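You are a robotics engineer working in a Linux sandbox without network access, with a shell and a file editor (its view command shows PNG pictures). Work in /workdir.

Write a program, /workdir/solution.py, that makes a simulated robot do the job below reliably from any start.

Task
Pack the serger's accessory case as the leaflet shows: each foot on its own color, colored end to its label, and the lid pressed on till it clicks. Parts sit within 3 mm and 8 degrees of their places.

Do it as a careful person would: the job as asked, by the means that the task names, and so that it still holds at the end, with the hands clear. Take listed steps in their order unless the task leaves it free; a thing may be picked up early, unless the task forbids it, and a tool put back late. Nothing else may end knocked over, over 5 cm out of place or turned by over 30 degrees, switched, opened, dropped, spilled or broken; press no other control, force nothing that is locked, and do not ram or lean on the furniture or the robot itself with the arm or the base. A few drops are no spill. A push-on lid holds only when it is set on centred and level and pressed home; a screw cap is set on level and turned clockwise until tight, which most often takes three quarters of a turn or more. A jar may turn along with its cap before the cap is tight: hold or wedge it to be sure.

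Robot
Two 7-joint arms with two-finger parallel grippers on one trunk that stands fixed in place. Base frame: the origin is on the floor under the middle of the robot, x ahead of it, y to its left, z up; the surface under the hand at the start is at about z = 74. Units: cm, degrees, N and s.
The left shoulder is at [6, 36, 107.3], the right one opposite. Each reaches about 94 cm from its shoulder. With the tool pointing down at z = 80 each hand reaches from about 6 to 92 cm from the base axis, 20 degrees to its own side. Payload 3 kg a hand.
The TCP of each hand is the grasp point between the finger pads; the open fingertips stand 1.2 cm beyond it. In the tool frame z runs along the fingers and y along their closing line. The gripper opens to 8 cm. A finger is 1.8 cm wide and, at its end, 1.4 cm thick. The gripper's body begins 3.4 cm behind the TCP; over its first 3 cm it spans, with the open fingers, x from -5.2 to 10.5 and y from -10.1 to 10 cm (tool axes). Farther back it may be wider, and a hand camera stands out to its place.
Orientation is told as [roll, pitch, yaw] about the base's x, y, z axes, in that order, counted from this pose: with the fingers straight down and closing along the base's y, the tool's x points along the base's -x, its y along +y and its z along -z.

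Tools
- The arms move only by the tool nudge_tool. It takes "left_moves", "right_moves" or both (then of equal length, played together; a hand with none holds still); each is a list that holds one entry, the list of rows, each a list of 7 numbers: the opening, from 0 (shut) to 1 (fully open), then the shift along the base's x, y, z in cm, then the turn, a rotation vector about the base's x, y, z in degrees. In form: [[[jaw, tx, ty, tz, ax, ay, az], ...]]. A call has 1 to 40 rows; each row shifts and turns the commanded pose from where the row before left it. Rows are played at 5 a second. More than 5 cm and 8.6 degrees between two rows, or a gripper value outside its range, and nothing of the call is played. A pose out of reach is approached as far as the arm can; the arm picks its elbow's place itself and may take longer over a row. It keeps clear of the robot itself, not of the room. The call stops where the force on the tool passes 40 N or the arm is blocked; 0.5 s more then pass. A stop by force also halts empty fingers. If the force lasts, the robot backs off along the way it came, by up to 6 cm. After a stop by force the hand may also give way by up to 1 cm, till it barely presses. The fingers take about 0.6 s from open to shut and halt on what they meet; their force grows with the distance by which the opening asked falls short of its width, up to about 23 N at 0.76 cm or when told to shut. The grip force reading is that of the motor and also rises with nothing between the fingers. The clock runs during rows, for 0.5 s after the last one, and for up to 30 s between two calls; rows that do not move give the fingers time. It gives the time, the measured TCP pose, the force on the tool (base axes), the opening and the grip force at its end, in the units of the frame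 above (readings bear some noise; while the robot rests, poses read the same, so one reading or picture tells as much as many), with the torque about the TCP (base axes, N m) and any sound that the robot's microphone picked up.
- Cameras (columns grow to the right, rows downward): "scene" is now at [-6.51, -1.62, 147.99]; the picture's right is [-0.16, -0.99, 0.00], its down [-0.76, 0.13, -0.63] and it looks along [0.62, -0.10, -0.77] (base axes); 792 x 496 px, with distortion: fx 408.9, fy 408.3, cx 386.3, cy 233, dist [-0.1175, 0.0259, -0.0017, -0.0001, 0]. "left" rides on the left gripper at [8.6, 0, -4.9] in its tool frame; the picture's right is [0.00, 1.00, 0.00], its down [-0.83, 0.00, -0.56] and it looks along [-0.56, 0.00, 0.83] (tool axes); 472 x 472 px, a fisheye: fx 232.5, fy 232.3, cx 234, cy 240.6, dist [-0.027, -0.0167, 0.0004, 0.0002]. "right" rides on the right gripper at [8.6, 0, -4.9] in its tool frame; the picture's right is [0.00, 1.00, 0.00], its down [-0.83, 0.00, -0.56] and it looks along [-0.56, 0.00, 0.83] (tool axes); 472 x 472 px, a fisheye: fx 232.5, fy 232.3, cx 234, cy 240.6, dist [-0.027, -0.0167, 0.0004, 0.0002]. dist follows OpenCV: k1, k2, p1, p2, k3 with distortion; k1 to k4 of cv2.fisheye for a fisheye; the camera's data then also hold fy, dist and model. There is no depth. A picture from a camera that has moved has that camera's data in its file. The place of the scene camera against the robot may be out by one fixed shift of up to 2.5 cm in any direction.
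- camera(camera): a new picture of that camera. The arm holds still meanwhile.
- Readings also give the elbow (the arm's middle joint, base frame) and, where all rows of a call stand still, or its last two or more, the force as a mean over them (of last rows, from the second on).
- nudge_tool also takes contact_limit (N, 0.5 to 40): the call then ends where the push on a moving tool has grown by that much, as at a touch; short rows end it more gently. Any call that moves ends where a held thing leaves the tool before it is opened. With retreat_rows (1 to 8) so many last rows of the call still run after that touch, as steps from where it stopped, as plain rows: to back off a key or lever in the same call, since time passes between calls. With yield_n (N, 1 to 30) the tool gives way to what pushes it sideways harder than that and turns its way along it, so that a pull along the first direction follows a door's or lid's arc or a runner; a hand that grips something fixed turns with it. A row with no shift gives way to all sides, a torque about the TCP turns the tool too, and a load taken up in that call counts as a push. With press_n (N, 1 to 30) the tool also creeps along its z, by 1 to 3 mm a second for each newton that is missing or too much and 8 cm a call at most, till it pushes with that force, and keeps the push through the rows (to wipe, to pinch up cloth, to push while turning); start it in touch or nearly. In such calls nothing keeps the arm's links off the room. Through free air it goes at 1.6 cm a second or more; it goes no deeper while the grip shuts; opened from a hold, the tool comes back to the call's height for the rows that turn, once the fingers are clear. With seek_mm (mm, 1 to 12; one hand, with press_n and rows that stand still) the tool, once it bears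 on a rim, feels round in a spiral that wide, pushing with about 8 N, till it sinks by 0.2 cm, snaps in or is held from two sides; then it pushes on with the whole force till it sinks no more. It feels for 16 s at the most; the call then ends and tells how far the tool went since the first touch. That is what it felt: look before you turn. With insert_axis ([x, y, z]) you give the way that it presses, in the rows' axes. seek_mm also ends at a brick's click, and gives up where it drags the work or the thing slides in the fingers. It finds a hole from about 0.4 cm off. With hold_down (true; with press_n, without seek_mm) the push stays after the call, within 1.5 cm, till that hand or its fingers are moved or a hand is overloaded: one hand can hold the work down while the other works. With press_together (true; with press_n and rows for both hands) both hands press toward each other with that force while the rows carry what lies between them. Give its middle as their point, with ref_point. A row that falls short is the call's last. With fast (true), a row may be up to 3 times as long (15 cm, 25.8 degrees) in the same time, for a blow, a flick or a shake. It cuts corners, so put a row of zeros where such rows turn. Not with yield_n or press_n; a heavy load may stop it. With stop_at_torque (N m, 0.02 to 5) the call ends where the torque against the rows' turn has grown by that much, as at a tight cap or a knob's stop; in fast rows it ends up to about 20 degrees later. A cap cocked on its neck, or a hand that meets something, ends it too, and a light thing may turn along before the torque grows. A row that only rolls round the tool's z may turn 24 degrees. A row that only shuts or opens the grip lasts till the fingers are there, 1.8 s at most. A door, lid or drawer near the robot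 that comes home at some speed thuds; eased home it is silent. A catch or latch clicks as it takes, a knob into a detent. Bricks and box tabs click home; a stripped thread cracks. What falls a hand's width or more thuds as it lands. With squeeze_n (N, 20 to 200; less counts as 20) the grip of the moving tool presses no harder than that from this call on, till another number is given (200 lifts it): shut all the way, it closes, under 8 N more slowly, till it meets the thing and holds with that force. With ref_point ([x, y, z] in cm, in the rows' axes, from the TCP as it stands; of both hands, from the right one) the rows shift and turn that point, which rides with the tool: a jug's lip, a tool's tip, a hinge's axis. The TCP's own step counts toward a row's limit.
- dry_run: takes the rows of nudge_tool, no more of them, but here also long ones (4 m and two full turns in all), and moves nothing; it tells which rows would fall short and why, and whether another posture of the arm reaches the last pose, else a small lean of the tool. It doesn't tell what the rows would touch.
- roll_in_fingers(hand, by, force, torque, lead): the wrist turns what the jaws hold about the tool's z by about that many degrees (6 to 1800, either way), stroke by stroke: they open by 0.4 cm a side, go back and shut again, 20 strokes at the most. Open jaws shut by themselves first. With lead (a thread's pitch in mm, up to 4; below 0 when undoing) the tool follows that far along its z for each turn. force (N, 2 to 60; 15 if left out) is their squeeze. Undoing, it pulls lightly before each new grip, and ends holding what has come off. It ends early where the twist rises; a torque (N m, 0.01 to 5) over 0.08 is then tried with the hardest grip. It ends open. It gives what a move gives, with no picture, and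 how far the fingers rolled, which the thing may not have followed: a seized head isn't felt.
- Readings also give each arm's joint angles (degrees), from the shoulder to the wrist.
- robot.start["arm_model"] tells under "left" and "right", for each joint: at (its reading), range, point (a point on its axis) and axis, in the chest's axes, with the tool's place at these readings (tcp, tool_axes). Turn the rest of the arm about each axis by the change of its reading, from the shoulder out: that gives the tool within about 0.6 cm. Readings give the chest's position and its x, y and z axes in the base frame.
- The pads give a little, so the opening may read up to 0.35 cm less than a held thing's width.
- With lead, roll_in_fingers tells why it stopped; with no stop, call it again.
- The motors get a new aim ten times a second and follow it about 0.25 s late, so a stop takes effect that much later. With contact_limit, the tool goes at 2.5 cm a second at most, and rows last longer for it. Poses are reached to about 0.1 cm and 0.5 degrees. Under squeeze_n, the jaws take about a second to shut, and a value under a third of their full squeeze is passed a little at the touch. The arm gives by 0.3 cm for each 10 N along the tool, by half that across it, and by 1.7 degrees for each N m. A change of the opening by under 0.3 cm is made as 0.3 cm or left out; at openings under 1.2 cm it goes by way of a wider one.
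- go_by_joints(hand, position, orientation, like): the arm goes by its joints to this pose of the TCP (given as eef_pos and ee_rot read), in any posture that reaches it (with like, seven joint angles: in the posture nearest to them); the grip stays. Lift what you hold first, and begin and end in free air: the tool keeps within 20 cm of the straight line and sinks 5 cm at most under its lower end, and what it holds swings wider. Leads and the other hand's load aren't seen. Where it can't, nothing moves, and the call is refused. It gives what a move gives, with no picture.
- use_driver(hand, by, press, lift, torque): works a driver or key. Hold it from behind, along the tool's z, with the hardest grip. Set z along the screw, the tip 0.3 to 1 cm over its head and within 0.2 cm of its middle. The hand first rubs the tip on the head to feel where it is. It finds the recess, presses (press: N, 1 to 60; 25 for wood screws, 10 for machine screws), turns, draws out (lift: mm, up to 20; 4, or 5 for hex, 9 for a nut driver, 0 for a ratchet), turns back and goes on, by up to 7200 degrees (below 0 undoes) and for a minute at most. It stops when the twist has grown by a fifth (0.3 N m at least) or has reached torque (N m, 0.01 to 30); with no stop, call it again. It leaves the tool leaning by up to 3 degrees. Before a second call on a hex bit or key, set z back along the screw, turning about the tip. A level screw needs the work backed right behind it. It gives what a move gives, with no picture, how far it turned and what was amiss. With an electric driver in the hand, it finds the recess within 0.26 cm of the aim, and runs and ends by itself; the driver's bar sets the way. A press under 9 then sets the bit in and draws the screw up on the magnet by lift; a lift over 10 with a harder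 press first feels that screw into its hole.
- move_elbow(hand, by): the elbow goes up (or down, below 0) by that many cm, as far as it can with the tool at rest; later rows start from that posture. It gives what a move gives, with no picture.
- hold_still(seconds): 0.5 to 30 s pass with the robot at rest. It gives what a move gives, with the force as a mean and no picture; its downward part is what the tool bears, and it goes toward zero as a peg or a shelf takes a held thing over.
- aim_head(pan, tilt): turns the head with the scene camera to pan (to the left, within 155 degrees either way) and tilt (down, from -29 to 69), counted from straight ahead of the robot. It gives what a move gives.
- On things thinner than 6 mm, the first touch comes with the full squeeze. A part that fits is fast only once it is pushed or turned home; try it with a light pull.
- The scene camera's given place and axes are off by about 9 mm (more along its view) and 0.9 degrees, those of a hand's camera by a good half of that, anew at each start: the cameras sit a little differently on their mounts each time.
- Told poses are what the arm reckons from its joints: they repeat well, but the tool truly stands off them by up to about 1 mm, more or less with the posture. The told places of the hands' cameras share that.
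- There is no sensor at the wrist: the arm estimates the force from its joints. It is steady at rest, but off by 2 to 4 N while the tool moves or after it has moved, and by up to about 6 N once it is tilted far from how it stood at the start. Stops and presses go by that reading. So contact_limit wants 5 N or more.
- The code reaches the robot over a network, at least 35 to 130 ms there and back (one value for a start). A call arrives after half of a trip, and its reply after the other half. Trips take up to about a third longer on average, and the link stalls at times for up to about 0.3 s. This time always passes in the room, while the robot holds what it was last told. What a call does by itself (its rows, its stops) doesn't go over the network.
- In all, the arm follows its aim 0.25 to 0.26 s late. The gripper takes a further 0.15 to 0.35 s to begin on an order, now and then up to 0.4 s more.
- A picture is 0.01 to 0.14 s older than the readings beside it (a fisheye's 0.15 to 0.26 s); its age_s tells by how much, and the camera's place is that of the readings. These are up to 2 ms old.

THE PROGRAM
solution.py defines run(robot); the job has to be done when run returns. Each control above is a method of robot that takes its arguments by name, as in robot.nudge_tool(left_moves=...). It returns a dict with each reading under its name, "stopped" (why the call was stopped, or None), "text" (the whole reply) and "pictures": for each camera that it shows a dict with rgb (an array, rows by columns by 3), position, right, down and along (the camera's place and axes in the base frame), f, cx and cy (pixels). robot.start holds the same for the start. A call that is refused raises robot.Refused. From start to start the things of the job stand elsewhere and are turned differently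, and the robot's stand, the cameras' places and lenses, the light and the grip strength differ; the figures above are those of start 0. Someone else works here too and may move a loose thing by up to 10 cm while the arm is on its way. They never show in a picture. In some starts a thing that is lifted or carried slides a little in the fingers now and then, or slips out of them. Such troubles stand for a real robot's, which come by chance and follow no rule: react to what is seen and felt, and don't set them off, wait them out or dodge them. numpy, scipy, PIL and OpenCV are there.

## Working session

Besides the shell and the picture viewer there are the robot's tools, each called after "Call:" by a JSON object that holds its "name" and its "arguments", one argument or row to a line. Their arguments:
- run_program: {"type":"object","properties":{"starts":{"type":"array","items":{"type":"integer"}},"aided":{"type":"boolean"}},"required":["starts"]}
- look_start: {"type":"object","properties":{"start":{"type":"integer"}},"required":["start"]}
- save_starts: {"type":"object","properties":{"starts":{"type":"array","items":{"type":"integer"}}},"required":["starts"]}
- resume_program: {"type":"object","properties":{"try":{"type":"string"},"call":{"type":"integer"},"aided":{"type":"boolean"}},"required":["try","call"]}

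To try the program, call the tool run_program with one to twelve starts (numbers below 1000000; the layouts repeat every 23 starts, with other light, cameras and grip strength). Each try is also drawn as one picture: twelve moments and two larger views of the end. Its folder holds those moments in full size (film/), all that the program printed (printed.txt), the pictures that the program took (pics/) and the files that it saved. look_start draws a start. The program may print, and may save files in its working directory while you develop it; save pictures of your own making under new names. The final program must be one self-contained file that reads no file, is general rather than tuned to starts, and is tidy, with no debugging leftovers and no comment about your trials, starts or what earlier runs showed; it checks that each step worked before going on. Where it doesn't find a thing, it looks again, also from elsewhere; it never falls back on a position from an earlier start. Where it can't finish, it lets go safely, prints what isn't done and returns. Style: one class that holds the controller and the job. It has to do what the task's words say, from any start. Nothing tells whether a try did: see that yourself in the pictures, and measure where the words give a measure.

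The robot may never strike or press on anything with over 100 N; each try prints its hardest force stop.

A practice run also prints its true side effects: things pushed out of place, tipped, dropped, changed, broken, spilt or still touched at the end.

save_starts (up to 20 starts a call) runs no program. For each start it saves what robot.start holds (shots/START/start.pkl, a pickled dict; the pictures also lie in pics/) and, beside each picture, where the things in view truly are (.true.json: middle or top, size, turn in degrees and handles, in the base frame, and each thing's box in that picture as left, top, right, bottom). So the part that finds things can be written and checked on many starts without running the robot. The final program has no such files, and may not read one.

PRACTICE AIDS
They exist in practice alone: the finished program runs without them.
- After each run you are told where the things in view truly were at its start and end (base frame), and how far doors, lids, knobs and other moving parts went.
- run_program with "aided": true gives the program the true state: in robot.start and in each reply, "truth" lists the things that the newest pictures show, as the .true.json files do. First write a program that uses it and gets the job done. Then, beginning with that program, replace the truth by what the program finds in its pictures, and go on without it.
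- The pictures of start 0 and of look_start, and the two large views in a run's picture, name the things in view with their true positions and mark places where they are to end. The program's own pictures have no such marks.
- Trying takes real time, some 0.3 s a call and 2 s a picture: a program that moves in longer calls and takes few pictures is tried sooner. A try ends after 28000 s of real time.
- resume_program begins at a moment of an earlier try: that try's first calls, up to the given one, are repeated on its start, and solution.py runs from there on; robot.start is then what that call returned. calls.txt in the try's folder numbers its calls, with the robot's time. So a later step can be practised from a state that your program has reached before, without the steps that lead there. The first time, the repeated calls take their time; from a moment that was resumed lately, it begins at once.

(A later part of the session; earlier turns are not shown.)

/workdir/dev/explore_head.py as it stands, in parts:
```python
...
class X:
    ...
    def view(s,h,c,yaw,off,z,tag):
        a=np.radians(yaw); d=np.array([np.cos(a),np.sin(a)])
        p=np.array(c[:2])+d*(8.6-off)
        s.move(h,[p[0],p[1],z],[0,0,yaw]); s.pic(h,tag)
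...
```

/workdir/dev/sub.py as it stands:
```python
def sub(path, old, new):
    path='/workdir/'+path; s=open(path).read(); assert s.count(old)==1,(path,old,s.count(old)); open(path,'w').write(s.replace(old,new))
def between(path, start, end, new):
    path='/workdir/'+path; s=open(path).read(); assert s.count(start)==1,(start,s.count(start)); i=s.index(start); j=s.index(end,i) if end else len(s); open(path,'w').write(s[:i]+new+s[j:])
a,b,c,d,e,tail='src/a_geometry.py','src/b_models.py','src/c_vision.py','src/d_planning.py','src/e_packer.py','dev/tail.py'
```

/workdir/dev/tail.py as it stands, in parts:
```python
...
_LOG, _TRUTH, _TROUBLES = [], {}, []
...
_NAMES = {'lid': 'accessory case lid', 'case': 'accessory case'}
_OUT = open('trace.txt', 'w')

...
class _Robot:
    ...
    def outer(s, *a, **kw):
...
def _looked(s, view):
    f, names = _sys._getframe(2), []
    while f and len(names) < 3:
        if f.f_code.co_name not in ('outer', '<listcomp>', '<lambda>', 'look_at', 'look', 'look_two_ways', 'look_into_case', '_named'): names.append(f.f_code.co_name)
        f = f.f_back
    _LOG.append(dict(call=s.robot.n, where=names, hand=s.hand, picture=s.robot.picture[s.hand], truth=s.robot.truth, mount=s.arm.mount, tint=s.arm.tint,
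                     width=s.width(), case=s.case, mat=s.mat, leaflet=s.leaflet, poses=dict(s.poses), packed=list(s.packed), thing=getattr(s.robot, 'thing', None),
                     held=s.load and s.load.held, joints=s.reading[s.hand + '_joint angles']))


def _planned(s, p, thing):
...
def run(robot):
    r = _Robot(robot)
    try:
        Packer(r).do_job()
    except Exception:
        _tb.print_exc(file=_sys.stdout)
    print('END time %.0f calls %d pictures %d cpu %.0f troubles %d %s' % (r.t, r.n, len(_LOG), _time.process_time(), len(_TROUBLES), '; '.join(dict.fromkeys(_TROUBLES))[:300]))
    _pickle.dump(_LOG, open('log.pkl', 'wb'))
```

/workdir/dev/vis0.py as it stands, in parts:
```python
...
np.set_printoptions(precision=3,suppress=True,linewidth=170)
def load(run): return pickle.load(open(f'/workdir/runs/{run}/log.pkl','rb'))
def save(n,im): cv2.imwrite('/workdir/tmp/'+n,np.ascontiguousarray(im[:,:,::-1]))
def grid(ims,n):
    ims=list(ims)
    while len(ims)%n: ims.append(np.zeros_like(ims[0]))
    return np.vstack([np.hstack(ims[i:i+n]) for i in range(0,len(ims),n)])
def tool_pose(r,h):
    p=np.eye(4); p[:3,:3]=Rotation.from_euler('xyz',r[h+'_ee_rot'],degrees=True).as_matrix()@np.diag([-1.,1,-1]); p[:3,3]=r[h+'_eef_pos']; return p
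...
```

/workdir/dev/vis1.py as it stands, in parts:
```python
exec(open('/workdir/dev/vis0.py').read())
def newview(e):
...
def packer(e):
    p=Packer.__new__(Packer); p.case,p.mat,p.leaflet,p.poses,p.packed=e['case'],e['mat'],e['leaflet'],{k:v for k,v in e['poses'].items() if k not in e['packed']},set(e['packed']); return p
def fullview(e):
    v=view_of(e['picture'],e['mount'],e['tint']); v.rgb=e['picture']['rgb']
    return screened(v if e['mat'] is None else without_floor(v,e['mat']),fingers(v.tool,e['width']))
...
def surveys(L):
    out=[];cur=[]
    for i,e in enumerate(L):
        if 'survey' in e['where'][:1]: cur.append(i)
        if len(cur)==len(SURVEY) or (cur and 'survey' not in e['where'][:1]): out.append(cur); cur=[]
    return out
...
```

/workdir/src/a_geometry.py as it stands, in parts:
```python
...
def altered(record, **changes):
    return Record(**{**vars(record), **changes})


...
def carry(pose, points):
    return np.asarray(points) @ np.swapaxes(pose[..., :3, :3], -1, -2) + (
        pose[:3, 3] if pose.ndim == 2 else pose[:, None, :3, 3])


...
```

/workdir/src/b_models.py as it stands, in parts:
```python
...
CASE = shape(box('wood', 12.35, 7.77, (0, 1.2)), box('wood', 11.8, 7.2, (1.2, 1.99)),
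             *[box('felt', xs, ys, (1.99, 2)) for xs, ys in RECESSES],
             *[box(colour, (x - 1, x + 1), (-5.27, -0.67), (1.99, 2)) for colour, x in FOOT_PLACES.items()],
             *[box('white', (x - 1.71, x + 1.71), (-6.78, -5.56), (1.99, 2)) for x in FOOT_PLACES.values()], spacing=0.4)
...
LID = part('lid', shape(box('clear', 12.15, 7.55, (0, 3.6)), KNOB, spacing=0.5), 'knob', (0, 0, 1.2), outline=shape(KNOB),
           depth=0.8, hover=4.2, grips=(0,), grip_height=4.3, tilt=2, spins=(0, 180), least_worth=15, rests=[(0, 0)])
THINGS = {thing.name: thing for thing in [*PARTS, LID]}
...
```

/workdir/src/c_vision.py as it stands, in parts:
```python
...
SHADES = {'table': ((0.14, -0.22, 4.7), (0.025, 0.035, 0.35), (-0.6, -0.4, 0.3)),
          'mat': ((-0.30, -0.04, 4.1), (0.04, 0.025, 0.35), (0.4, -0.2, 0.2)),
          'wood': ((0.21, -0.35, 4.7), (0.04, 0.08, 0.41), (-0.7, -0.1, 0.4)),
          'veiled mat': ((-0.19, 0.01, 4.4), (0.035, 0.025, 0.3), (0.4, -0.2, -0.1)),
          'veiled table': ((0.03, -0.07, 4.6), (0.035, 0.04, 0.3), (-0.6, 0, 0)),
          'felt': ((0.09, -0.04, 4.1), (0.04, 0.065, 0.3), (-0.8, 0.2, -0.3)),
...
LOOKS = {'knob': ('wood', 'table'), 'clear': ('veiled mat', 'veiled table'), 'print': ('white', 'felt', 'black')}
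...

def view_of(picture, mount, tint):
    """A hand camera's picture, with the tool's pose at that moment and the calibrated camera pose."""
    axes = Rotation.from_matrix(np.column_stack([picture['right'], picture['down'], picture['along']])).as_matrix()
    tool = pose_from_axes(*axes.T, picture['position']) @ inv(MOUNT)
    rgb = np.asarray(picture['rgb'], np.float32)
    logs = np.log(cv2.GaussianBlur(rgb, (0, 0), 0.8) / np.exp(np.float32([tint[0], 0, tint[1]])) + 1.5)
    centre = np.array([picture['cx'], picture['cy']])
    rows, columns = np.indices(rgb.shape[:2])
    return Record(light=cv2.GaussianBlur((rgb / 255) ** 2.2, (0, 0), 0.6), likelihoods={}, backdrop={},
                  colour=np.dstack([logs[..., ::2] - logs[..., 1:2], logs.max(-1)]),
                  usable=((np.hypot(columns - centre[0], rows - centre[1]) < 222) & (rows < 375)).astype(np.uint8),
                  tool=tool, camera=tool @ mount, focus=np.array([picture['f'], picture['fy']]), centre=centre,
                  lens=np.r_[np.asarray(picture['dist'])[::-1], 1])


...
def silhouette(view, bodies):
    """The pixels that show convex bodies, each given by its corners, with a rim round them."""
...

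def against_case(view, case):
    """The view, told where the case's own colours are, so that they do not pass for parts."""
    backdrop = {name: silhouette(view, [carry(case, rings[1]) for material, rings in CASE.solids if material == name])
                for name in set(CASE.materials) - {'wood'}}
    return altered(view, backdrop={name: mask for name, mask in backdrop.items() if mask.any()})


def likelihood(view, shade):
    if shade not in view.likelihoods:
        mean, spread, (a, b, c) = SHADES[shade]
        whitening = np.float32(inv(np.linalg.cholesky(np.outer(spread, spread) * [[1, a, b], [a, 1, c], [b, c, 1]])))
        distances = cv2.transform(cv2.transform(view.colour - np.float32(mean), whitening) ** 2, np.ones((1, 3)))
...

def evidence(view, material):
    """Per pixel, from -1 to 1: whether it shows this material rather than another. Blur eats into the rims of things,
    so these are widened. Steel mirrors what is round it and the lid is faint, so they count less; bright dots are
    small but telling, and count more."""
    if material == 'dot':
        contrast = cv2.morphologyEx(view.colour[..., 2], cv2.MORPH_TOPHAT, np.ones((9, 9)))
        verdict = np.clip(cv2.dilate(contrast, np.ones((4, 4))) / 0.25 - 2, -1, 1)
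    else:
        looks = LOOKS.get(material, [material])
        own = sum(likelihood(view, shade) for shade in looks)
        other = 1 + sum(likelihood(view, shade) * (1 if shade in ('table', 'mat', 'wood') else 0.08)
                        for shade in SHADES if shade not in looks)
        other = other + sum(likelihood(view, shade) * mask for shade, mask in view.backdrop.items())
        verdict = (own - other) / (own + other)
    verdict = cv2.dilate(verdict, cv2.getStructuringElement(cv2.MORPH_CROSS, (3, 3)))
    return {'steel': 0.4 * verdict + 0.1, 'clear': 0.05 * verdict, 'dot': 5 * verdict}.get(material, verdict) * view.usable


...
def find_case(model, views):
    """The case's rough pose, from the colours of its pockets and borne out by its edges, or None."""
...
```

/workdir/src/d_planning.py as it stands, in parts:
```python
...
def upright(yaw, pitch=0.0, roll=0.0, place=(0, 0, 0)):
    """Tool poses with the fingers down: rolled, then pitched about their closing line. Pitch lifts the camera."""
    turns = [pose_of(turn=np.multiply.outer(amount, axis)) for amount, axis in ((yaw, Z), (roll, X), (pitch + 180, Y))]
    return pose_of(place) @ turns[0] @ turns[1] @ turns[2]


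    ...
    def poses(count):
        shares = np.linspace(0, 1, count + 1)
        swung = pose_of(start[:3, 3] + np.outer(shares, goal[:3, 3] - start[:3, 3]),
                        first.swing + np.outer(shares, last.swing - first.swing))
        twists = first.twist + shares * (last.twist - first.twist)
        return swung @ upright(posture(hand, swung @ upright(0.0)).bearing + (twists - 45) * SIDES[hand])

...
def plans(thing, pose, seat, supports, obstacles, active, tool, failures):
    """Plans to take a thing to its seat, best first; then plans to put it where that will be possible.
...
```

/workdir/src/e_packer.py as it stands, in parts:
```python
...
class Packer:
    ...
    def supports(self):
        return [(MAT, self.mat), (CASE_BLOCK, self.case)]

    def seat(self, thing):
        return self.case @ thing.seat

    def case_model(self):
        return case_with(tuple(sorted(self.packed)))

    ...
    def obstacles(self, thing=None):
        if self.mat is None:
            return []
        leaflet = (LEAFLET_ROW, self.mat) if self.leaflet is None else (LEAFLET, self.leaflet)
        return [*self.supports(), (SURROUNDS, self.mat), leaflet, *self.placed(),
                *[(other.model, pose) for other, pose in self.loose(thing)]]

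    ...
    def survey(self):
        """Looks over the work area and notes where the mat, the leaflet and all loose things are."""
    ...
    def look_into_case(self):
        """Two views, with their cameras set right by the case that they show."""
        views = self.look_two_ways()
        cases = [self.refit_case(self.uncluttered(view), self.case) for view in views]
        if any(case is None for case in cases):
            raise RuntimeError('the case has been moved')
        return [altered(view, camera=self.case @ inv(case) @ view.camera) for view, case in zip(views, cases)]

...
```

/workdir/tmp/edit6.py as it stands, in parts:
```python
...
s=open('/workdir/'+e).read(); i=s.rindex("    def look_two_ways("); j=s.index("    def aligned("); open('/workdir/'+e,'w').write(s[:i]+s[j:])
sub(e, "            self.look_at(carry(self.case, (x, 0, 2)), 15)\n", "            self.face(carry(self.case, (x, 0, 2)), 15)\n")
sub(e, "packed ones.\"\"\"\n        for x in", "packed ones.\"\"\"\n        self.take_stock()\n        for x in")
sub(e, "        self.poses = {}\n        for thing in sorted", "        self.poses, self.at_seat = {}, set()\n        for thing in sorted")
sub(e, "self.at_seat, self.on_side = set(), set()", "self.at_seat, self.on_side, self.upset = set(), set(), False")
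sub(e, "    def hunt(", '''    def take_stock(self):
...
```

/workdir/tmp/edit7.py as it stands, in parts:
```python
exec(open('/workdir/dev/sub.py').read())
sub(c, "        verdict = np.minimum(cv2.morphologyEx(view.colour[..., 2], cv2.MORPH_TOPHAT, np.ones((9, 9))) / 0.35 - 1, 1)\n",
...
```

Call:
{"name": "run_program", "arguments": {
  "starts": [9,12,13,14,15,16,17,18,19,20,21,22],
  "aided": true
}}

```text
start 9: the program ran to its end; ended at 995 s after 511 calls; force stops 0; side effects: none; picture: runs/019_start9/film.png
truly, at the start (base frame, cm): accessory case middle [61.0, -4.0, 75.9], turned -90.0 degrees; blind hem foot middle [56.6, 17.6, 75.6], turned -152.0 degrees; elastic foot middle [53.0, 40.3, 74.7], turned -156.0 degrees; piping foot middle [62.1, 29.0, 75.6], turned 55.0 degrees; beading foot middle [77.1, 29.8, 75.7], turned 84.0 degrees; ruffle foot middle [37.8, 25.9, 74.8], turned 61.0 degrees; cording foot middle [90.7, 15.3, 74.8], turned -119.0 degrees; oil bottle middle [71.9, 15.5, 75.7], turned -12.0 degrees; needle case middle [71.6, -3.9, 75.6], turned 97.0 degrees; thimble middle [83.4, 16.0, 74.8], turned -88.0 degrees; looper brush middle [46.8, 6.3, 74.7], turned 51.0 degrees; needle inserter middle [79.3, -9.9, 75.6], turned -147.0 degrees; accessory case lid middle [66.2, -30.5, 77.7], turned 0.0 degrees; accessory board middle [66.2, -4.0, 74.4], turned -90.0 degrees
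truly, at the end (base frame, cm): accessory case middle [61.0, -4.0, 75.9], turned -90.0 degrees; blind hem foot middle [58.1, 5.5, 77.1], turned -90.0 degrees; elastic foot middle [58.0, 1.6, 77.1], turned -90.0 degrees; piping foot middle [58.1, -2.1, 77.1], turned -90.0 degrees; beading foot middle [58.1, -6.0, 77.2], turned -90.0 degrees; ruffle foot middle [58.1, -9.7, 77.2], turned -90.0 degrees; cording foot middle [58.1, -13.5, 77.2], turned -90.0 degrees; oil bottle middle [62.8, 3.1, 77.2], turned -90.0 degrees; needle case middle [62.9, -5.8, 77.1], turned 90.0 degrees; thimble middle [62.7, -12.4, 77.5], turned -11.0 degrees; looper brush middle [66.3, 1.7, 77.1], turned -90.0 degrees; needle inserter middle [66.3, -10.0, 77.1], turned -90.0 degrees; accessory case lid middle [61.0, -4.0, 78.9], turned 90.0 degrees; teal t-shirt middle [64.7, -57.1, 76.8], its own corners (two of the hem, then the upper outer ends) [[58.4, -55.3, 74.2], [61.3, -64.0, 74.2], [64.3, -66.7, 74.1], [60.3, -48.9, 74.1]], the middle of its top edge [74.7, -59.2, 74.2], 20% lying open
The case is packed and shut.
END time 995 calls 511 pictures 123 cpu 166 troubles 3 piping foot: it slipped from the fingers; cording foot: the way is blocked; ruffle foot: it does not go into its place

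start 12: the program ran to its end; ended at 2411 s after 957 calls; force stops 0; side effects: none; picture: runs/019_start12/film.png
truly, at the start (base frame, cm): accessory case middle [70.3, 3.6, 75.9], turned 88.0 degrees; blind hem foot middle [61.7, 44.2, 74.7], turned -10.0 degrees; elastic foot middle [62.7, 21.4, 75.6], turned 124.0 degrees; piping foot middle [86.0, 38.0, 75.6], turned -13.0 degrees; beading foot middle [58.2, 30.7, 74.8], turned 98.0 degrees; ruffle foot middle [92.9, 35.9, 75.3], turned 46.0 degrees; cording foot middle [71.4, 44.6, 74.8], turned -62.0 degrees; oil bottle middle [73.5, 33.5, 75.7], turned 134.0 degrees; needle case middle [86.6, 10.0, 75.6], turned 27.0 degrees; thimble middle [57.5, 6.7, 75.1], turned -175.0 degrees; looper brush middle [93.1, 22.2, 74.7], turned 82.0 degrees; needle inserter middle [81.9, 31.7, 75.6], turned 87.0 degrees; accessory case lid middle [79.3, -27.9, 77.7], turned 81.0 degrees; accessory board middle [76.2, 1.0, 74.4], turned -90.0 degrees
truly, at the end (base frame, cm): accessory case middle [70.3, 3.6, 75.9], turned 88.0 degrees; blind hem foot middle [73.0, -6.0, 77.1], turned 88.0 degrees; elastic foot middle [73.1, -2.2, 77.1], turned 88.0 degrees; piping foot middle [73.2, 1.6, 77.1], turned 88.0 degrees; beading foot middle [73.3, 5.4, 77.2], turned 88.0 degrees; ruffle foot middle [73.5, 9.2, 77.2], turned 88.0 degrees; cording foot middle [73.7, 13.0, 77.2], turned 88.0 degrees; oil bottle middle [68.3, -3.4, 77.2], turned 88.0 degrees; needle case middle [68.5, 5.5, 77.1], turned -92.0 degrees; thimble middle [68.8, 12.2, 77.5], turned 155.0 degrees; looper brush middle [92.9, 22.3, 74.7], turned 77.0 degrees; needle inserter middle [65.2, 9.8, 77.1], turned 88.0 degrees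; accessory case lid middle [79.3, -27.9, 77.7], turned 81.0 degrees; teal t-shirt middle [74.7, -52.1, 76.8], its own corners (two of the hem, then the upper outer ends) [[68.4, -50.3, 74.2], [71.3, -59.0, 74.2], [74.3, -61.7, 74.1], [70.3, -43.8, 74.1]], the middle of its top edge [84.7, -54.2, 74.2], 20% lying open
Not done: looper brush, lid (last trouble: the way is blocked).
END time 2411 calls 957 pictures 352 cpu 782 troubles 60 looper brush: there is no way to grip it; looper brush: it does not sit in the fingers as it should; looper brush: the way is blocked

start 13: the program ran to its end; ended at 1107 s after 516 calls; force stops 0; side effects: none; picture: runs/019_start13/film.png
truly, at the start (base frame, cm): accessory case middle [66.0, 1.0, 75.9], turned -90.0 degrees; blind hem foot middle [82.8, 18.8, 75.6], turned -138.0 degrees; elastic foot middle [63.9, 44.7, 74.7], turned -88.0 degrees; piping foot middle [77.5, 19.9, 75.6], turned -164.0 degrees; beading foot middle [54.3, 29.2, 74.9], turned 175.0 degrees; ruffle foot middle [80.3, 40.6, 75.3], turned -142.0 degrees; cording foot middle [68.9, 19.1, 75.7], turned 79.0 degrees; oil bottle middle [66.0, 31.2, 75.7], turned -130.0 degrees; needle case middle [80.7, 11.0, 75.6], turned -95.0 degrees; thimble middle [69.7, 37.2, 76.0], turned -101.0 degrees; looper brush middle [84.8, 8.6, 75.6], turned 100.0 degrees; needle inserter middle [81.0, 32.1, 75.6], turned 44.0 degrees; accessory case lid middle [65.3, -28.6, 77.7], turned -159.0 degrees; accessory board middle [71.2, 1.0, 74.4], turned -90.0 degrees; teal t-shirt middle [69.7, -52.1, 76.8], its own corners (two of the hem, then the upper outer ends) [[63.4, -50.3, 74.2], [66.3, -59.0, 74.2], [69.3, -61.7, 74.1], [65.3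, -43.8, 74.1]], the middle of its top edge [79.7, -54.2, 74.2], 20% lying open
truly, at the end (base frame, cm): accessory case middle [66.1, 1.1, 75.9], turned -90.0 degrees; blind hem foot middle [63.0, 10.5, 77.1], turned -90.0 degrees; elastic foot middle [63.0, 6.7, 77.1], turned -90.0 degrees; piping foot middle [63.1, 3.0, 77.1], turned -90.0 degrees; beading foot middle [63.1, -0.9, 77.2], turned -91.0 degrees; ruffle foot middle [63.1, -4.7, 77.2], turned -90.0 degrees; cording foot middle [63.1, -8.4, 77.2], turned -90.0 degrees; oil bottle middle [67.8, 8.2, 77.2], turned -90.0 degrees; needle case middle [67.9, -0.7, 77.1], turned -90.0 degrees; thimble middle [67.9, -7.4, 77.5], turned 77.0 degrees; looper brush middle [71.4, 6.8, 77.1], turned -90.0 degrees; needle inserter middle [71.4, -4.9, 77.1], turned -90.0 degrees; accessory case lid middle [66.1, 1.1, 78.9], turned -90.0 degrees; teal t-shirt middle [69.7, -52.1, 76.8], its own corners (two of the hem, then the upper outer ends) [[63.4, -50.3, 74.2], [66.3, -59.0, 74.2], [69.3, -61.7, 74.1], [65.3, -43.8, 74.1]], the middle of its top edge [79.7, -54.2, 74.2], 20% lying open
The case is packed and shut.
END time 1107 calls 516 pictures 136 cpu 204 troubles 3 needle case: the fingers met something; needle inserter: it slipped from the fingers

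start 14: the program ran to its end; ended at 1024 s after 503 calls; force stops 0; side effects: none; picture: runs/019_start14/film.png
truly, at the start (base frame, cm): accessory case middle [61.0, 6.0, 75.9], turned -90.0 degrees; blind hem foot middle [72.9, 35.5, 75.6], turned -94.0 degrees; elastic foot middle [45.7, 33.9, 74.7], turned 139.0 degrees; piping foot middle [54.0, 31.5, 75.6], turned -77.0 degrees; beading foot middle [69.4, 22.9, 75.7], turned -93.0 degrees; ruffle foot middle [34.7, 34.8, 74.8], turned -100.0 degrees; cording foot middle [52.1, 47.5, 74.8], turned 176.0 degrees; oil bottle middle [85.2, 34.5, 74.8], turned 84.0 degrees; needle case middle [73.2, 9.3, 75.6], turned 1.0 degrees; thimble middle [90.6, 27.6, 75.1], turned -92.0 degrees; looper brush middle [76.6, -7.4, 75.6], turned 53.0 degrees; needle inserter middle [58.6, 38.4, 75.6], turned -103.0 degrees; accessory case lid middle [66.2, -20.5, 77.7], turned 0.0 degrees; accessory board middle [66.2, 6.0, 74.4], turned -90.0 degrees
truly, at the end (base frame, cm): accessory case middle [61.0, 6.0, 75.9], turned -90.0 degrees; blind hem foot middle [58.0, 15.5, 77.1], turned -90.0 degrees; elastic foot middle [58.0, 11.7, 77.1], turned -90.0 degrees; piping foot middle [58.0, 7.9, 77.1], turned -90.0 degrees; beading foot middle [57.9, 4.2, 77.2], turned -90.0 degrees; ruffle foot middle [57.9, 0.3, 77.2], turned -90.0 degrees; cording foot middle [58.0, -3.4, 77.2], turned -90.0 degrees; oil bottle middle [62.7, 13.1, 77.2], turned -90.0 degrees; needle case middle [62.8, 4.3, 77.1], turned -90.0 degrees; thimble middle [62.7, -2.5, 77.5], turned 72.0 degrees; looper brush middle [66.2, 11.8, 77.1], turned -90.0 degrees; needle inserter middle [66.3, 0.0, 77.1], turned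 -90.0 degrees; accessory case lid middle [61.0, 6.0, 78.9], turned 90.0 degrees; teal t-shirt middle [64.7, -47.1, 76.8], its own corners (two of the hem, then the upper outer ends) [[58.4, -45.3, 74.2], [61.3, -54.0, 74.2], [64.3, -56.7, 74.1], [60.3, -38.9, 74.1]], the middle of its top edge [74.7, -49.2, 74.2], 20% lying open
The case is packed and shut.
END time 1024 calls 503 pictures 115 cpu 163 troubles 1 needle inserter: it does not go into its place

start 15: the program ran to its end; ended at 939 s after 468 calls; force stops 0; side effects: none; picture: runs/019_start15/film.png
truly, at the start (base frame, cm): accessory case middle [60.8, 5.4, 75.9], turned -92.0 degrees; blind hem foot middle [57.1, 33.0, 75.6], turned -165.0 degrees; elastic foot middle [51.2, 31.8, 75.4], turned -30.0 degrees; piping foot middle [86.9, 28.4, 74.7], turned 162.0 degrees; beading foot middle [78.6, 20.4, 75.7], turned -89.0 degrees; ruffle foot middle [89.3, 35.9, 74.8], turned 19.0 degrees; cording foot middle [50.2, 41.9, 75.3], turned -130.0 degrees; oil bottle middle [74.2, 41.2, 75.7], turned 74.0 degrees; needle case middle [75.8, 15.0, 75.6], turned -97.0 degrees; thimble middle [52.1, 22.5, 76.0], turned -137.0 degrees; looper brush middle [76.6, -6.8, 75.6], turned -66.0 degrees; needle inserter middle [65.1, 41.3, 75.6], turned 60.0 degrees; accessory case lid middle [65.3, -21.2, 77.7], turned -2.0 degrees; accessory board middle [66.0, 5.3, 74.4], turned -92.0 degrees
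truly, at the end (base frame, cm): accessory case middle [60.8, 5.4, 75.9], turned -92.0 degrees; blind hem foot middle [58.0, 15.0, 77.1], turned -91.0 degrees; elastic foot middle [58.0, 11.2, 77.1], turned -91.0 degrees; piping foot middle [57.8, 7.4, 77.1], turned -91.0 degrees; beading foot middle [57.7, 3.7, 77.2], turned -92.0 degrees; ruffle foot middle [57.6, -0.1, 77.2], turned -91.0 degrees; cording foot middle [57.6, -3.9, 77.2], turned -91.0 degrees; oil bottle middle [62.8, 12.5, 77.2], turned -92.0 degrees; needle case middle [62.5, 3.5, 77.1], turned -92.0 degrees; thimble middle [62.4, -3.1, 77.5], turned 23.0 degrees; looper brush middle [66.2, 11.0, 77.1], turned -92.0 degrees; needle inserter middle [65.9, -0.8, 77.1], turned -92.0 degrees; accessory case lid middle [60.8, 5.4, 78.9], turned 88.0 degrees; teal t-shirt middle [64.7, -47.1, 76.8], its own corners (two of the hem, then the upper outer ends) [[58.4, -45.3, 74.2], [61.3, -54.0, 74.2], [64.3, -56.7, 74.1], [60.3, -38.9, 74.1]], the middle of its top edge [74.7, -49.2, 74.2], 20% lying open
The case is packed and shut.
END time 939 calls 468 pictures 122 cpu 163 troubles 2 cording foot: it slipped from the fingers; needle case: it slipped from the fingers

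start 16: the program ran to its end; ended at 1082 s after 508 calls; force stops 0; side effects: none; picture: runs/019_start16/film.png
truly, at the start (base frame, cm): accessory case middle [61.6, -9.1, 75.9], turned -80.0 degrees; blind hem foot middle [82.5, 10.9, 75.2], turned -69.0 degrees; elastic foot middle [56.1, 27.2, 75.6], turned 27.0 degrees; piping foot middle [82.5, 17.9, 75.2], turned 154.0 degrees; beading foot middle [47.9, 30.5, 74.8], turned 29.0 degrees; ruffle foot middle [41.9, 22.9, 74.8], turned -63.0 degrees; cording foot middle [70.2, 16.4, 75.7], turned -96.0 degrees; oil bottle middle [71.6, 29.6, 75.2], turned 177.0 degrees; needle case middle [75.6, 0.4, 75.6], turned -95.0 degrees; thimble middle [62.2, 15.0, 76.0], turned 137.0 degrees; looper brush middle [78.7, -11.7, 75.6], turned -92.0 degrees; needle inserter middle [65.8, 22.6, 75.6], turned -130.0 degrees; accessory case lid middle [66.2, -36.2, 77.7], turned 0.0 degrees; accessory board middle [66.1, -9.7, 74.4], turned -90.0 degrees
truly, at the end (base frame, cm): accessory case middle [61.6, -9.1, 75.9], turned -80.0 degrees; blind hem foot middle [57.1, -0.2, 77.1], turned -81.0 degrees; elastic foot middle [57.7, -4.0, 77.1], turned -80.0 degrees; piping foot middle [58.3, -7.7, 77.1], turned -80.0 degrees; beading foot middle [58.9, -11.4, 77.2], turned -81.0 degrees; ruffle foot middle [59.6, -15.2, 77.2], turned -80.0 degrees; cording foot middle [60.2, -19.0, 77.2], turned -80.0 degrees; oil bottle middle [62.1, -1.7, 77.2], turned -80.0 degrees; needle case middle [63.7, -10.5, 77.1], turned -81.0 degrees; thimble middle [64.7, -17.1, 77.5], turned -31.0 degrees; looper brush middle [65.9, -2.5, 77.1], turned -80.0 degrees; needle inserter middle [67.8, -14.1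, 77.1], turned -80.0 degrees; accessory case lid middle [61.6, -9.1, 78.9], turned 100.0 degrees; teal t-shirt middle [64.7, -62.1, 76.8], its own corners (two of the hem, then the upper outer ends) [[58.4, -60.3, 74.2], [61.3, -69.0, 74.2], [64.3, -71.7, 74.1], [60.3, -53.9, 74.1]], the middle of its top edge [74.7, -64.2, 74.2], 20% lying open
The case is packed and shut.
END time 1082 calls 508 pictures 128 cpu 174 troubles 1 ruffle foot: it does not sit in the fingers as it should

start 17: the program ran to its end; ended at 1232 s after 620 calls; force stops 0; side effects: none; picture: runs/019_start17/film.png
truly, at the start (base frame, cm): accessory case middle [66.0, 1.0, 75.9], turned -90.0 degrees; blind hem foot middle [60.3, 30.3, 75.6], turned 128.0 degrees; elastic foot middle [79.9, 40.0, 75.3], turned 55.0 degrees; piping foot middle [94.1, 28.5, 74.7], turned -164.0 degrees; beading foot middle [73.5, 19.4, 75.7], turned 3.0 degrees; ruffle foot middle [50.5, 33.1, 74.8], turned 103.0 degrees; cording foot middle [67.2, 15.8, 75.7], turned -89.0 degrees; oil bottle middle [79.2, 29.5, 75.7], turned 34.0 degrees; needle case middle [79.9, 9.1, 75.6], turned -144.0 degrees; thimble middle [65.4, 25.0, 76.0], turned 34.0 degrees; looper brush middle [81.2, -3.0, 75.6], turned -86.0 degrees; needle inserter middle [68.4, 41.8, 75.2], turned 95.0 degrees; accessory case lid middle [68.9, -24.5, 77.7], turned -176.0 degrees; accessory board middle [71.2, 1.0, 74.4], turned -90.0 degrees
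truly, at the end (base frame, cm): accessory case middle [66.1, 1.0, 75.9], turned -90.0 degrees; blind hem foot middle [63.1, 10.5, 77.1], turned -90.0 degrees; elastic foot middle [63.0, 6.6, 77.1], turned -90.0 degrees; piping foot middle [63.0, 2.9, 77.1], turned -89.0 degrees; beading foot middle [63.1, -0.9, 77.2], turned -89.0 degrees; ruffle foot middle [63.1, -4.7, 77.2], turned -90.0 degrees; cording foot middle [63.1, -8.5, 77.2], turned -90.0 degrees; oil bottle middle [67.8, 8.2, 77.2], turned -90.0 degrees; needle case middle [67.9, -0.8, 77.1], turned 90.0 degrees; thimble middle [67.9, -7.5, 77.5], turned 26.0 degrees; looper brush middle [71.4, 6.6, 77.2], turned -89.0 degrees; needle inserter middle [71.3, -4.9, 77.1], turned -90.0 degrees; accessory case lid middle [66.1, 1.0, 78.9], turned -90.0 degrees; teal t-shirt middle [69.7, -52.1, 76.8], its own corners (two of the hem, then the upper outer ends) [[63.4, -50.3, 74.2], [66.3, -59.0, 74.2], [69.3, -61.7, 74.1], [65.3, -43.8, 74.1]], the middle of its top edge [79.7, -54.2, 74.2], 20% lying open
The case is packed and shut.
END time 1232 calls 620 pictures 150 cpu 224 troubles 4 blind hem foot: it does not go into its place; ruffle foot: it slipped from the fingers; needle inserter: it slipped from the fingers

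start 18: the program ran to its end; ended at 1253 s after 587 calls; force stops 0; side effects: none; picture: runs/019_start18/film.png
truly, at the start (base frame, cm): accessory case middle [66.0, 6.0, 75.9], turned -90.0 degrees; blind hem foot middle [94.0, 35.6, 74.7], turned -72.0 degrees; elastic foot middle [56.8, 35.9, 75.6], turned -152.0 degrees; piping foot middle [67.7, 22.7, 75.6], turned 177.0 degrees; beading foot middle [75.5, 33.5, 75.7], turned -132.0 degrees; ruffle foot middle [53.8, 51.0, 74.8], turned 9.0 degrees; cording foot middle [79.4, 22.5, 75.7], turned -67.0 degrees; oil bottle middle [65.6, 46.4, 75.2], turned 41.0 degrees; needle case middle [80.7, 16.0, 75.6], turned -95.0 degrees; thimble middle [80.8, 35.6, 76.0], turned -78.0 degrees; looper brush middle [76.9, -15.3, 75.6], turned 90.0 degrees; needle inserter middle [91.3, 25.9, 74.7], turned 83.0 degrees; accessory case lid middle [65.3, -21.8, 77.7], turned 81.0 degrees; accessory board middle [71.2, 6.0, 74.4], turned -90.0 degrees
truly, at the end (base frame, cm): accessory case middle [69.7, 4.4, 75.9], turned -88.0 degrees; blind hem foot middle [66.5, 13.8, 77.1], turned -88.0 degrees; elastic foot middle [66.5, 10.0, 77.1], turned -88.0 degrees; piping foot middle [66.6, 6.1, 77.1], turned -88.0 degrees; beading foot middle [66.8, 2.4, 77.2], turned -88.0 degrees; ruffle foot middle [66.9, -1.3, 77.2], turned -88.0 degrees; cording foot middle [67.0, -5.2, 77.2], turned -88.0 degrees; oil bottle middle [71.3, 11.6, 77.2], turned -88.0 degrees; needle case middle [71.7, 2.7, 77.1], turned -88.0 degrees; thimble middle [71.8, -4.1, 77.5], turned -80.0 degrees; looper brush middle [74.8, 10.3, 77.1], turned -88.0 degrees; needle inserter middle [75.2, -1.5, 77.1], turned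 -88.0 degrees; accessory case lid middle [69.7, 4.4, 78.9], turned 92.0 degrees; teal t-shirt middle [69.7, -47.1, 76.8], its own corners (two of the hem, then the upper outer ends) [[63.4, -45.3, 74.2], [66.3, -54.0, 74.2], [69.3, -56.7, 74.1], [65.3, -38.8, 74.1]], the middle of its top edge [79.7, -49.2, 74.2], 20% lying open
The case is packed and shut.
END time 1253 calls 587 pictures 128 cpu 194 troubles 2 beading foot: it does not go into its place; oil bottle: it does not go into its place

start 19: the program did not end by itself; ended at 93 s after 57 calls; force stops 0; side effects: none; picture: runs/019_start19/film.png
truly, at the start (base frame, cm): accessory case middle [61.0, 6.0, 75.9], turned -90.0 degrees; blind hem foot middle [49.1, 30.8, 74.9], turned 35.0 degrees; elastic foot middle [62.0, 49.8, 74.7], turned 169.0 degrees; piping foot middle [45.2, 13.8, 74.7], turned 141.0 degrees; beading foot middle [80.3, 21.7, 75.7], turned -67.0 degrees; ruffle foot middle [67.9, 43.3, 75.7], turned 46.0 degrees; cording foot middle [72.4, 24.4, 75.7], turned -44.0 degrees; oil bottle middle [81.8, 39.8, 75.7], turned -15.0 degrees; needle case middle [73.8, 11.3, 75.6], turned 4.0 degrees; thimble middle [62.1, 40.0, 76.0], turned -113.0 degrees; looper brush middle [74.3, -5.8, 75.6], turned -57.0 degrees; needle inserter middle [81.3, 30.3, 75.6], turned -165.0 degrees; accessory case lid middle [69.2, -21.2, 77.7], turned 4.0 degrees; accessory board middle [66.2, 6.0, 74.4], turned -90.0 degrees
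truly, at the end (base frame, cm): accessory case middle [61.0, 6.0, 75.9], turned -90.0 degrees; blind hem foot middle [49.1, 30.8, 74.9], turned 35.0 degrees; elastic foot middle [62.0, 49.8, 74.7], turned 169.0 degrees; piping foot middle [45.2, 13.8, 74.7], turned 141.0 degrees; beading foot middle [80.3, 21.7, 75.7], turned -67.0 degrees; ruffle foot middle [67.9, 43.3, 75.7], turned 46.0 degrees; cording foot middle [72.4, 24.4, 75.7], turned -44.0 degrees; oil bottle middle [81.8, 39.8, 75.7], turned -15.0 degrees; needle case middle [73.8, 11.3, 75.6], turned 4.0 degrees; thimble middle [62.1, 40.0, 76.0], turned -113.0 degrees; looper brush middle [74.3, -5.8, 75.6], turned -57.0 degrees; needle inserter middle [81.3, 30.3, 75.6], turned -165.0 degrees; accessory case lid middle [69.2, -21.2, 77.7], turned 4.0 degrees; accessory case leaflet middle [93.7, 1.0, 87.3], turned -90.0 degrees; teal t-shirt middle [64.7, -47.1, 76.8], its own corners (two of the hem, then the upper outer ends) [[58.4, -45.3, 74.2], [61.3, -54.0, 74.2], [64.3, -56.7, 74.1], [60.3, -38.8, 74.1]], the middle of its top edge [74.7, -49.2, 74.2], 20% lying open; accessory board middle [66.2, 6.0, 74.4], turned -90.0 degrees

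start 20: the program did not end by itself; ended at 441 s after 254 calls; force stops 0; side effects: none; picture: runs/019_start20/film.png
truly, at the start (base frame, cm): accessory case middle [61.0, 6.0, 75.9], turned -90.0 degrees; blind hem foot middle [71.0, -0.2, 75.6], turned -2.0 degrees; elastic foot middle [63.5, 44.9, 75.3], turned 53.0 degrees; piping foot middle [52.2, 30.2, 75.6], turned -160.0 degrees; beading foot middle [79.9, 46.2, 74.8], turned -71.0 degrees; ruffle foot middle [80.0, 22.5, 75.7], turned 26.0 degrees; cording foot middle [39.7, 11.9, 74.8], turned 149.0 degrees; oil bottle middle [88.4, 23.2, 74.8], turned 38.0 degrees; needle case middle [73.1, 11.6, 75.6], turned -92.0 degrees; thimble middle [80.3, 9.6, 76.0], turned -22.0 degrees; looper brush middle [76.9, -17.4, 75.6], turned 93.0 degrees; needle inserter middle [83.9, 39.8, 75.2], turned 17.0 degrees; accessory case lid middle [62.1, -22.1, 77.7], turned 83.0 degrees; accessory board middle [66.2, 6.0, 74.4], turned -90.0 degrees; teal t-shirt middle [64.7, -47.1, 76.8], its own corners (two of the hem, then the upper outer ends) [[58.4, -45.3, 74.2], [61.3, -54.0, 74.2], [64.3, -56.7, 74.1], [60.3, -38.8, 74.1]], the middle of its top edge [74.7, -49.2, 74.2], 20% lying open; accessory case leaflet middle [94.5, -3.1, 87.3], turned -91.0 degrees
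truly, at the end (base frame, cm): accessory case middle [61.0, 6.0, 75.9], turned -90.0 degrees; blind hem foot middle [58.0, 15.5, 77.1], turned -90.0 degrees; elastic foot middle [58.0, 11.7, 77.1], turned -90.0 degrees; piping foot middle [58.0, 7.9, 77.1], turned -90.0 degrees; beading foot middle [79.9, 46.2, 74.8], turned -71.0 degrees; ruffle foot middle [58.0, 0.4, 77.2], turned -90.0 degrees; cording foot middle [58.0, -3.5, 77.2], turned -90.0 degrees; oil bottle middle [88.4, 23.2, 74.8], turned 38.0 degrees; needle case middle [73.1, 11.6, 75.6], turned -92.0 degrees; thimble middle [80.3, 9.6, 76.0], turned -22.0 degrees; looper brush middle [76.9, -17.4, 75.6], turned 93.0 degrees; needle inserter middle [83.9, 39.8, 75.2], turned 17.0 degrees; accessory case lid middle [62.1, -22.1, 77.7], turned 83.0 degrees; accessory case leaflet middle [94.5, -3.1, 87.3], turned -91.0 degrees; teal t-shirt middle [64.7, -47.1, 76.8], its own corners (two of the hem, then the upper outer ends) [[58.4, -45.3, 74.2], [61.3, -54.0, 74.2], [64.3, -56.7, 74.1], [60.3, -38.8, 74.1]], the middle of its top edge [74.7, -49.2, 74.2], 20% lying open; accessory board middle [66.2, 6.0, 74.4], turned -90.0 degrees

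start 21: the program ran to its end; ended at 1271 s after 630 calls; force stops 0; side effects: none; picture: runs/019_start21/film.png
truly, at the start (base frame, cm): accessory case middle [62.1, -11.5, 75.9], turned -90.0 degrees; blind hem foot middle [65.9, 5.7, 75.6], turned 174.0 degrees; elastic foot middle [50.5, 7.5, 75.2], turned 105.0 degrees; piping foot middle [81.3, 11.5, 75.6], turned 14.0 degrees; beading foot middle [60.3, 17.4, 75.7], turned 144.0 degrees; ruffle foot middle [77.0, 0.5, 75.7], turned -48.0 degrees; cording foot middle [62.3, 27.7, 75.4], turned 1.0 degrees; oil bottle middle [52.6, 20.8, 75.7], turned -123.0 degrees; needle case middle [74.1, -9.5, 75.6], turned -145.0 degrees; thimble middle [78.3, -22.8, 76.0], turned -158.0 degrees; looper brush middle [76.0, -33.6, 75.6], turned -101.0 degrees; needle inserter middle [79.6, 24.7, 75.6], turned -109.0 degrees; accessory case lid middle [58.2, -39.7, 77.7], turned -17.0 degrees; accessory board middle [67.3, -11.5, 74.4], turned -90.0 degrees
truly, at the end (base frame, cm): accessory case middle [62.2, -11.5, 75.9], turned -90.0 degrees; blind hem foot middle [59.1, -2.0, 77.1], turned -90.0 degrees; elastic foot middle [59.2, -5.8, 77.1], turned -90.0 degrees; piping foot middle [59.2, -9.6, 77.1], turned -90.0 degrees; beading foot middle [59.1, -13.3, 77.2], turned -90.0 degrees; ruffle foot middle [59.2, -17.2, 77.2], turned -91.0 degrees; cording foot middle [59.1, -21.0, 77.2], turned -90.0 degrees; oil bottle middle [64.0, -4.4, 77.2], turned -90.0 degrees; needle case middle [64.0, -13.3, 77.1], turned -90.0 degrees; thimble middle [63.9, -20.0, 77.5], turned 172.0 degrees; looper brush middle [67.5, -5.7, 77.1], turned -90.0 degrees; needle inserter middle [67.5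, -17.6, 77.1], turned -90.0 degrees; accessory case lid middle [62.2, -11.5, 78.9], turned 90.0 degrees; teal t-shirt middle [64.7, -67.1, 76.8], its own corners (two of the hem, then the upper outer ends) [[58.4, -65.3, 74.2], [61.3, -74.0, 74.2], [64.3, -76.7, 74.1], [60.3, -58.9, 74.1]], the middle of its top edge [74.7, -69.2, 74.2], 20% lying open
The case is packed and shut.
END time 1271 calls 630 pictures 163 cpu 246 troubles 4 needle inserter: it does not sit in the fingers as it should

start 22: the program ran to its end; ended at 849 s after 442 calls; force stops 0; side effects: none; picture: runs/019_start22/film.png
truly, at the start (base frame, cm): accessory case middle [61.0, 6.0, 75.9], turned -90.0 degrees; blind hem foot middle [87.9, 28.7, 74.7], turned 135.0 degrees; elastic foot middle [44.7, 10.4, 74.7], turned -156.0 degrees; piping foot middle [67.2, 39.9, 75.6], turned -78.0 degrees; beading foot middle [49.9, 38.7, 75.3], turned -74.0 degrees; ruffle foot middle [76.1, 38.5, 75.7], turned 173.0 degrees; cording foot middle [79.8, 29.7, 75.7], turned -20.0 degrees; oil bottle middle [45.1, 32.7, 74.8], turned -161.0 degrees; needle case middle [75.7, 16.0, 75.6], turned -95.0 degrees; thimble middle [79.7, 0.6, 76.0], turned -41.0 degrees; looper brush middle [78.2, -7.2, 75.6], turned 51.0 degrees; needle inserter middle [62.4, 45.8, 75.2], turned 34.0 degrees; accessory case lid middle [52.1, -21.9, 77.5], turned 88.0 degrees; accessory board middle [66.2, 6.0, 74.4], turned -90.0 degrees
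truly, at the end (base frame, cm): accessory case middle [61.0, 6.0, 75.9], turned -90.0 degrees; blind hem foot middle [58.1, 15.5, 77.1], turned -90.0 degrees; elastic foot middle [58.0, 11.7, 77.1], turned -90.0 degrees; piping foot middle [58.0, 7.9, 77.1], turned -90.0 degrees; beading foot middle [58.0, 4.1, 77.2], turned -90.0 degrees; ruffle foot middle [58.0, 0.4, 77.2], turned -90.0 degrees; cording foot middle [58.1, -3.5, 77.2], turned -90.0 degrees; oil bottle middle [62.8, 13.1, 77.2], turned -90.0 degrees; needle case middle [62.8, 4.2, 77.1], turned -89.0 degrees; thimble middle [62.9, -2.5, 77.5], turned 169.0 degrees; looper brush middle [66.4, 11.8, 77.1], turned -90.0 degrees; needle inserter middle [66.4, 0.1, 77.1], turned -89.0 degrees; accessory case lid middle [61.0, 6.0, 78.9], turned 90.0 degrees; teal t-shirt middle [64.7, -47.1, 76.8], its own corners (two of the hem, then the upper outer ends) [[58.4, -45.3, 74.2], [61.3, -54.0, 74.2], [64.3, -56.7, 74.1], [60.3, -38.9, 74.1]], the middle of its top edge [74.7, -49.2, 74.2], 20% lying open
The case is packed and shut.
END time 849 calls 442 pictures 112 cpu 147 troubles 0
```

```bash
cd /workdir
for s in 19 20; do echo "== $s"; ls runs/019_start$s; tail -5 runs/019_start$s/trace.txt | cut -c1-200; tail -5 runs/019_start$s/printed.txt; tail -2 runs/019_start$s/calls.txt; done; free -m; cat /sys/fs/cgroup/memory.max /sys/fs/cgroup/memory.peak /sys/fs/cgroup/memory.events 2>/dev/null; dmesg 2>/dev/null | tail -5; df -h /workdir | tail -1
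```

```text
== 19
calls.txt
film
film.png
pics
printed.txt
solution.py
trace.txt
   5    12s r get_bearings case err [ 0.3 -0.1  0. ] dyaw -0.3 tilt 0.0/0 mat [66.21  6.07 73.99] (7.1s)
  19    35s r calibrate_camera [-0.03 -0.05 -0.    0.08  0.1   0.01] tint [ 0.06 -0.15] err [-0.    0.02  0.  ] dyaw 0.1 tilt 0.0/0 (1.2s)
  34    62s l calibrate_camera [ 0.32  0.27 -0.51 -0.15 -0.07 -0.62] tint [ 0.06 -0.14] err [-0.04 -0.    0.  ] dyaw 0.2 tilt 0.0/0 (1.2s)
56 92.7 s nudge_tool
57 92.8 s camera
== 20
calls.txt
film
film.png
pics
printed.txt
solution.py
trace.txt
 222   396s l find_case_again  (3.5s)
 223   396s l choose_plan RELOC ax1 skew 0 pitch -2 roll -0 open 4.3/1.8 str 55.0 tw -101 -> [43. -8.] pitch -2 tw -86 (0.6s)
 227   406s l sight ruffle foot NOT THERE (1.1s)
 229   408s l note ruffle foot None (0.0s)
 231   410s l find_case_again  (3.3s)
253 441.2 s nudge_tool
254 441.2 s camera
               total        used        free      shared  buff/cache   available
Mem:            3984         349        3163          13         707        3635
Swap:              0           0           0
/dev/vda        252G  9.3G   72G  12% /
```

```bash
cd /workdir && cat > tmp/mem.py <<'EOF'
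exec(open('/workdir/dev/vis1.py').read())
import resource,os
def rss(t): print(t,resource.getrusage(resource.RUSAGE_SELF).ru_maxrss//1024,'MB peak, %.0f s'%time.process_time())
if not os.path.exists('tmp/mem.pkl'):
    L=load('019_start22'); s=surveys(L)[0]; pickle.dump(([L[i] for i in s],[e for e in L if e['where'][0]=='inspect'][:2]),open('tmp/mem.pkl','wb')); sys.exit()
S,I=pickle.load(open('tmp/mem.pkl','rb')); rss('start')
p=packer(S[0]); it=iter(S); p.hand='left'; p.look_at=lambda *a:fullview(next(it)); p.survey(); rss('survey')
print({k:v[:2,3].round(2).tolist() for k,v in p.poses.items()})
th=THINGS['beading foot']; next(plans(th,p.poses[th.name],p.seat(th),p.supports(),p.obstacles(th),'left',upright(0.),0)); rss('plan')
th=LID; next(plans(th,p.poses[th.name],p.seat(th),p.supports(),p.obstacles(th),'left',upright(0.),4)); rss('plan lid')
p=packer(I[0]); p.look_two_ways=lambda:[fullview(e) for e in I]; p.look_into_case(); rss('case')
find_case(p.case_model(),[fullview(I[0])]); rss('find case')
EOF
export OMP_NUM_THREADS=1; python3 tmp/mem.py; python3 tmp/mem.py
python3 - <<'EOF'
exec(open('/workdir/dev/sub.py').read())
sub(c,"""    return Record(light=cv2.GaussianBlur((rgb / 255) ** 2.2, (0, 0), 0.6), likelihoods={}, backdrop={},
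                  colour=np.dstack([logs[..., ::2] - logs[..., 1:2], logs.max(-1)]),
""","""    colour = np.dstack([logs[..., ::2] - logs[..., 1:2], logs.max(-1)])
    return Record(light=cv2.GaussianBlur((rgb / 255) ** 2.2, (0, 0), 0.6), colour=colour,
                  all_shades=1 + sum(likelihood(colour, shade) * commonness(shade) for shade in SHADES),
""")
between(c,"def against_case(","def evidence(",'''def against_case(view, case):
    """The view, told where the case's own colours are, so that they do not pass for parts."""
    all_shades = view.all_shades.copy()
    for name in set(CASE.materials) - {'wood'}:
        where = silhouette(view, [carry(case, rings[1]) for material, rings in CASE.solids if material == name]) > 0
        if where.any():
            all_shades[where] += likelihood(view.colour[where][None], name)[0]
    return altered(view, all_shades=all_shades)


''')
sub(c,"def view_of(",'''def likelihood(colours, shade):
    mean, spread, (a, b, c) = SHADES[shade]
    whitening = np.float32(inv(np.linalg.cholesky(np.outer(spread, spread) * [[1, a, b], [a, 1, c], [b, c, 1]])))
    distances = cv2.transform(cv2.transform(colours - np.float32(mean), whitening) ** 2, np.ones((1, 3)))
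    return (1 + distances / 6) ** -4.5 * np.linalg.det(whitening)


def commonness(shade):
    return 1 if shade in ('table', 'mat', 'wood') else 0.08


def view_of(''')
between(c,"        looks = LOOKS.get(material","        verdict = (own - other)",'''        looks = {shade: likelihood(view.colour, shade) for shade in LOOKS.get(material, [material])}
        own, other = sum(looks.values()), view.all_shades - sum(looks[shade] * commonness(shade) for shade in looks)
''')
sub(tail,"    _LOG.append(dict(call","    _LOG.append(dict(call")
sub(tail,"joints=s.reading[s.hand + '_joint angles']))\n","joints=s.reading[s.hand + '_joint angles']))\n    _pickle.dump(_LOG[-1], _PKL); _PKL.flush(); _LOG[-1]['picture'] = None\n")
sub(tail,"_OUT = open('trace.txt', 'w')","_OUT, _PKL = open('trace.txt', 'w'), open('log.pkl', 'wb')\nimport resource as _res")
sub(tail,"    _pickle.dump(_LOG, open('log.pkl', 'wb'))\n","")
sub(tail,"cpu %.0f troubles","cpu %.0f mem %d troubles")
sub(tail,"_time.process_time(), len(_TROUBLES)","_time.process_time(), _res.getrusage(0).ru_maxrss // 1024, len(_TROUBLES)")
sub('dev/vis0.py',"def load(run): return pickle.load(open(f'/workdir/runs/{run}/log.pkl','rb'))","""def load(run):
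    f=open(f'/workdir/runs/{run}/log.pkl','rb'); out=[]
    while True:
        try: x=pickle.load(f)
        except EOFError: return out
        if isinstance(x,list): return x
        out.append(x)""")
EOF
python3 tmp/mem.py
```

```text
start 93 MB peak, 0 s
survey 377 MB peak, 36 s
{'lid': [52.0, -21.98], 'looper brush': [78.11, -7.29], 'needle inserter': [62.42, 45.5], 'oil bottle': [45.14, 32.67], 'needle case': [75.74, 15.77], 'piping foot': [67.31, 39.71], 'elastic foot': [44.85, 10.05], 'blind hem foot': [87.93, 28.66], 'cording foot': [79.76, 29.61], 'ruffle foot': [76.21, 38.26], 'beading foot': [50.08, 38.5], 'thimble': [79.7, 0.47]}
plan 377 MB peak, 37 s
plan lid 377 MB peak, 38 s
case 377 MB peak, 39 s
find case 377 MB peak, 47 s
start 93 MB peak, 0 s
survey 214 MB peak, 37 s
{'lid': [52.0, -21.98], 'looper brush': [78.11, -7.29], 'needle inserter': [62.42, 45.5], 'oil bottle': [45.14, 32.67], 'needle case': [75.74, 15.77], 'piping foot': [67.31, 39.71], 'elastic foot': [44.85, 10.05], 'blind hem foot': [87.93, 28.66], 'cording foot': [79.76, 29.61], 'ruffle foot': [76.21, 38.26], 'beading foot': [50.08, 38.5], 'thimble': [79.7, 0.47]}
plan 266 MB peak, 38 s
plan lid 266 MB peak, 39 s
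case 266 MB peak, 40 s
find case 266 MB peak, 47 s
```

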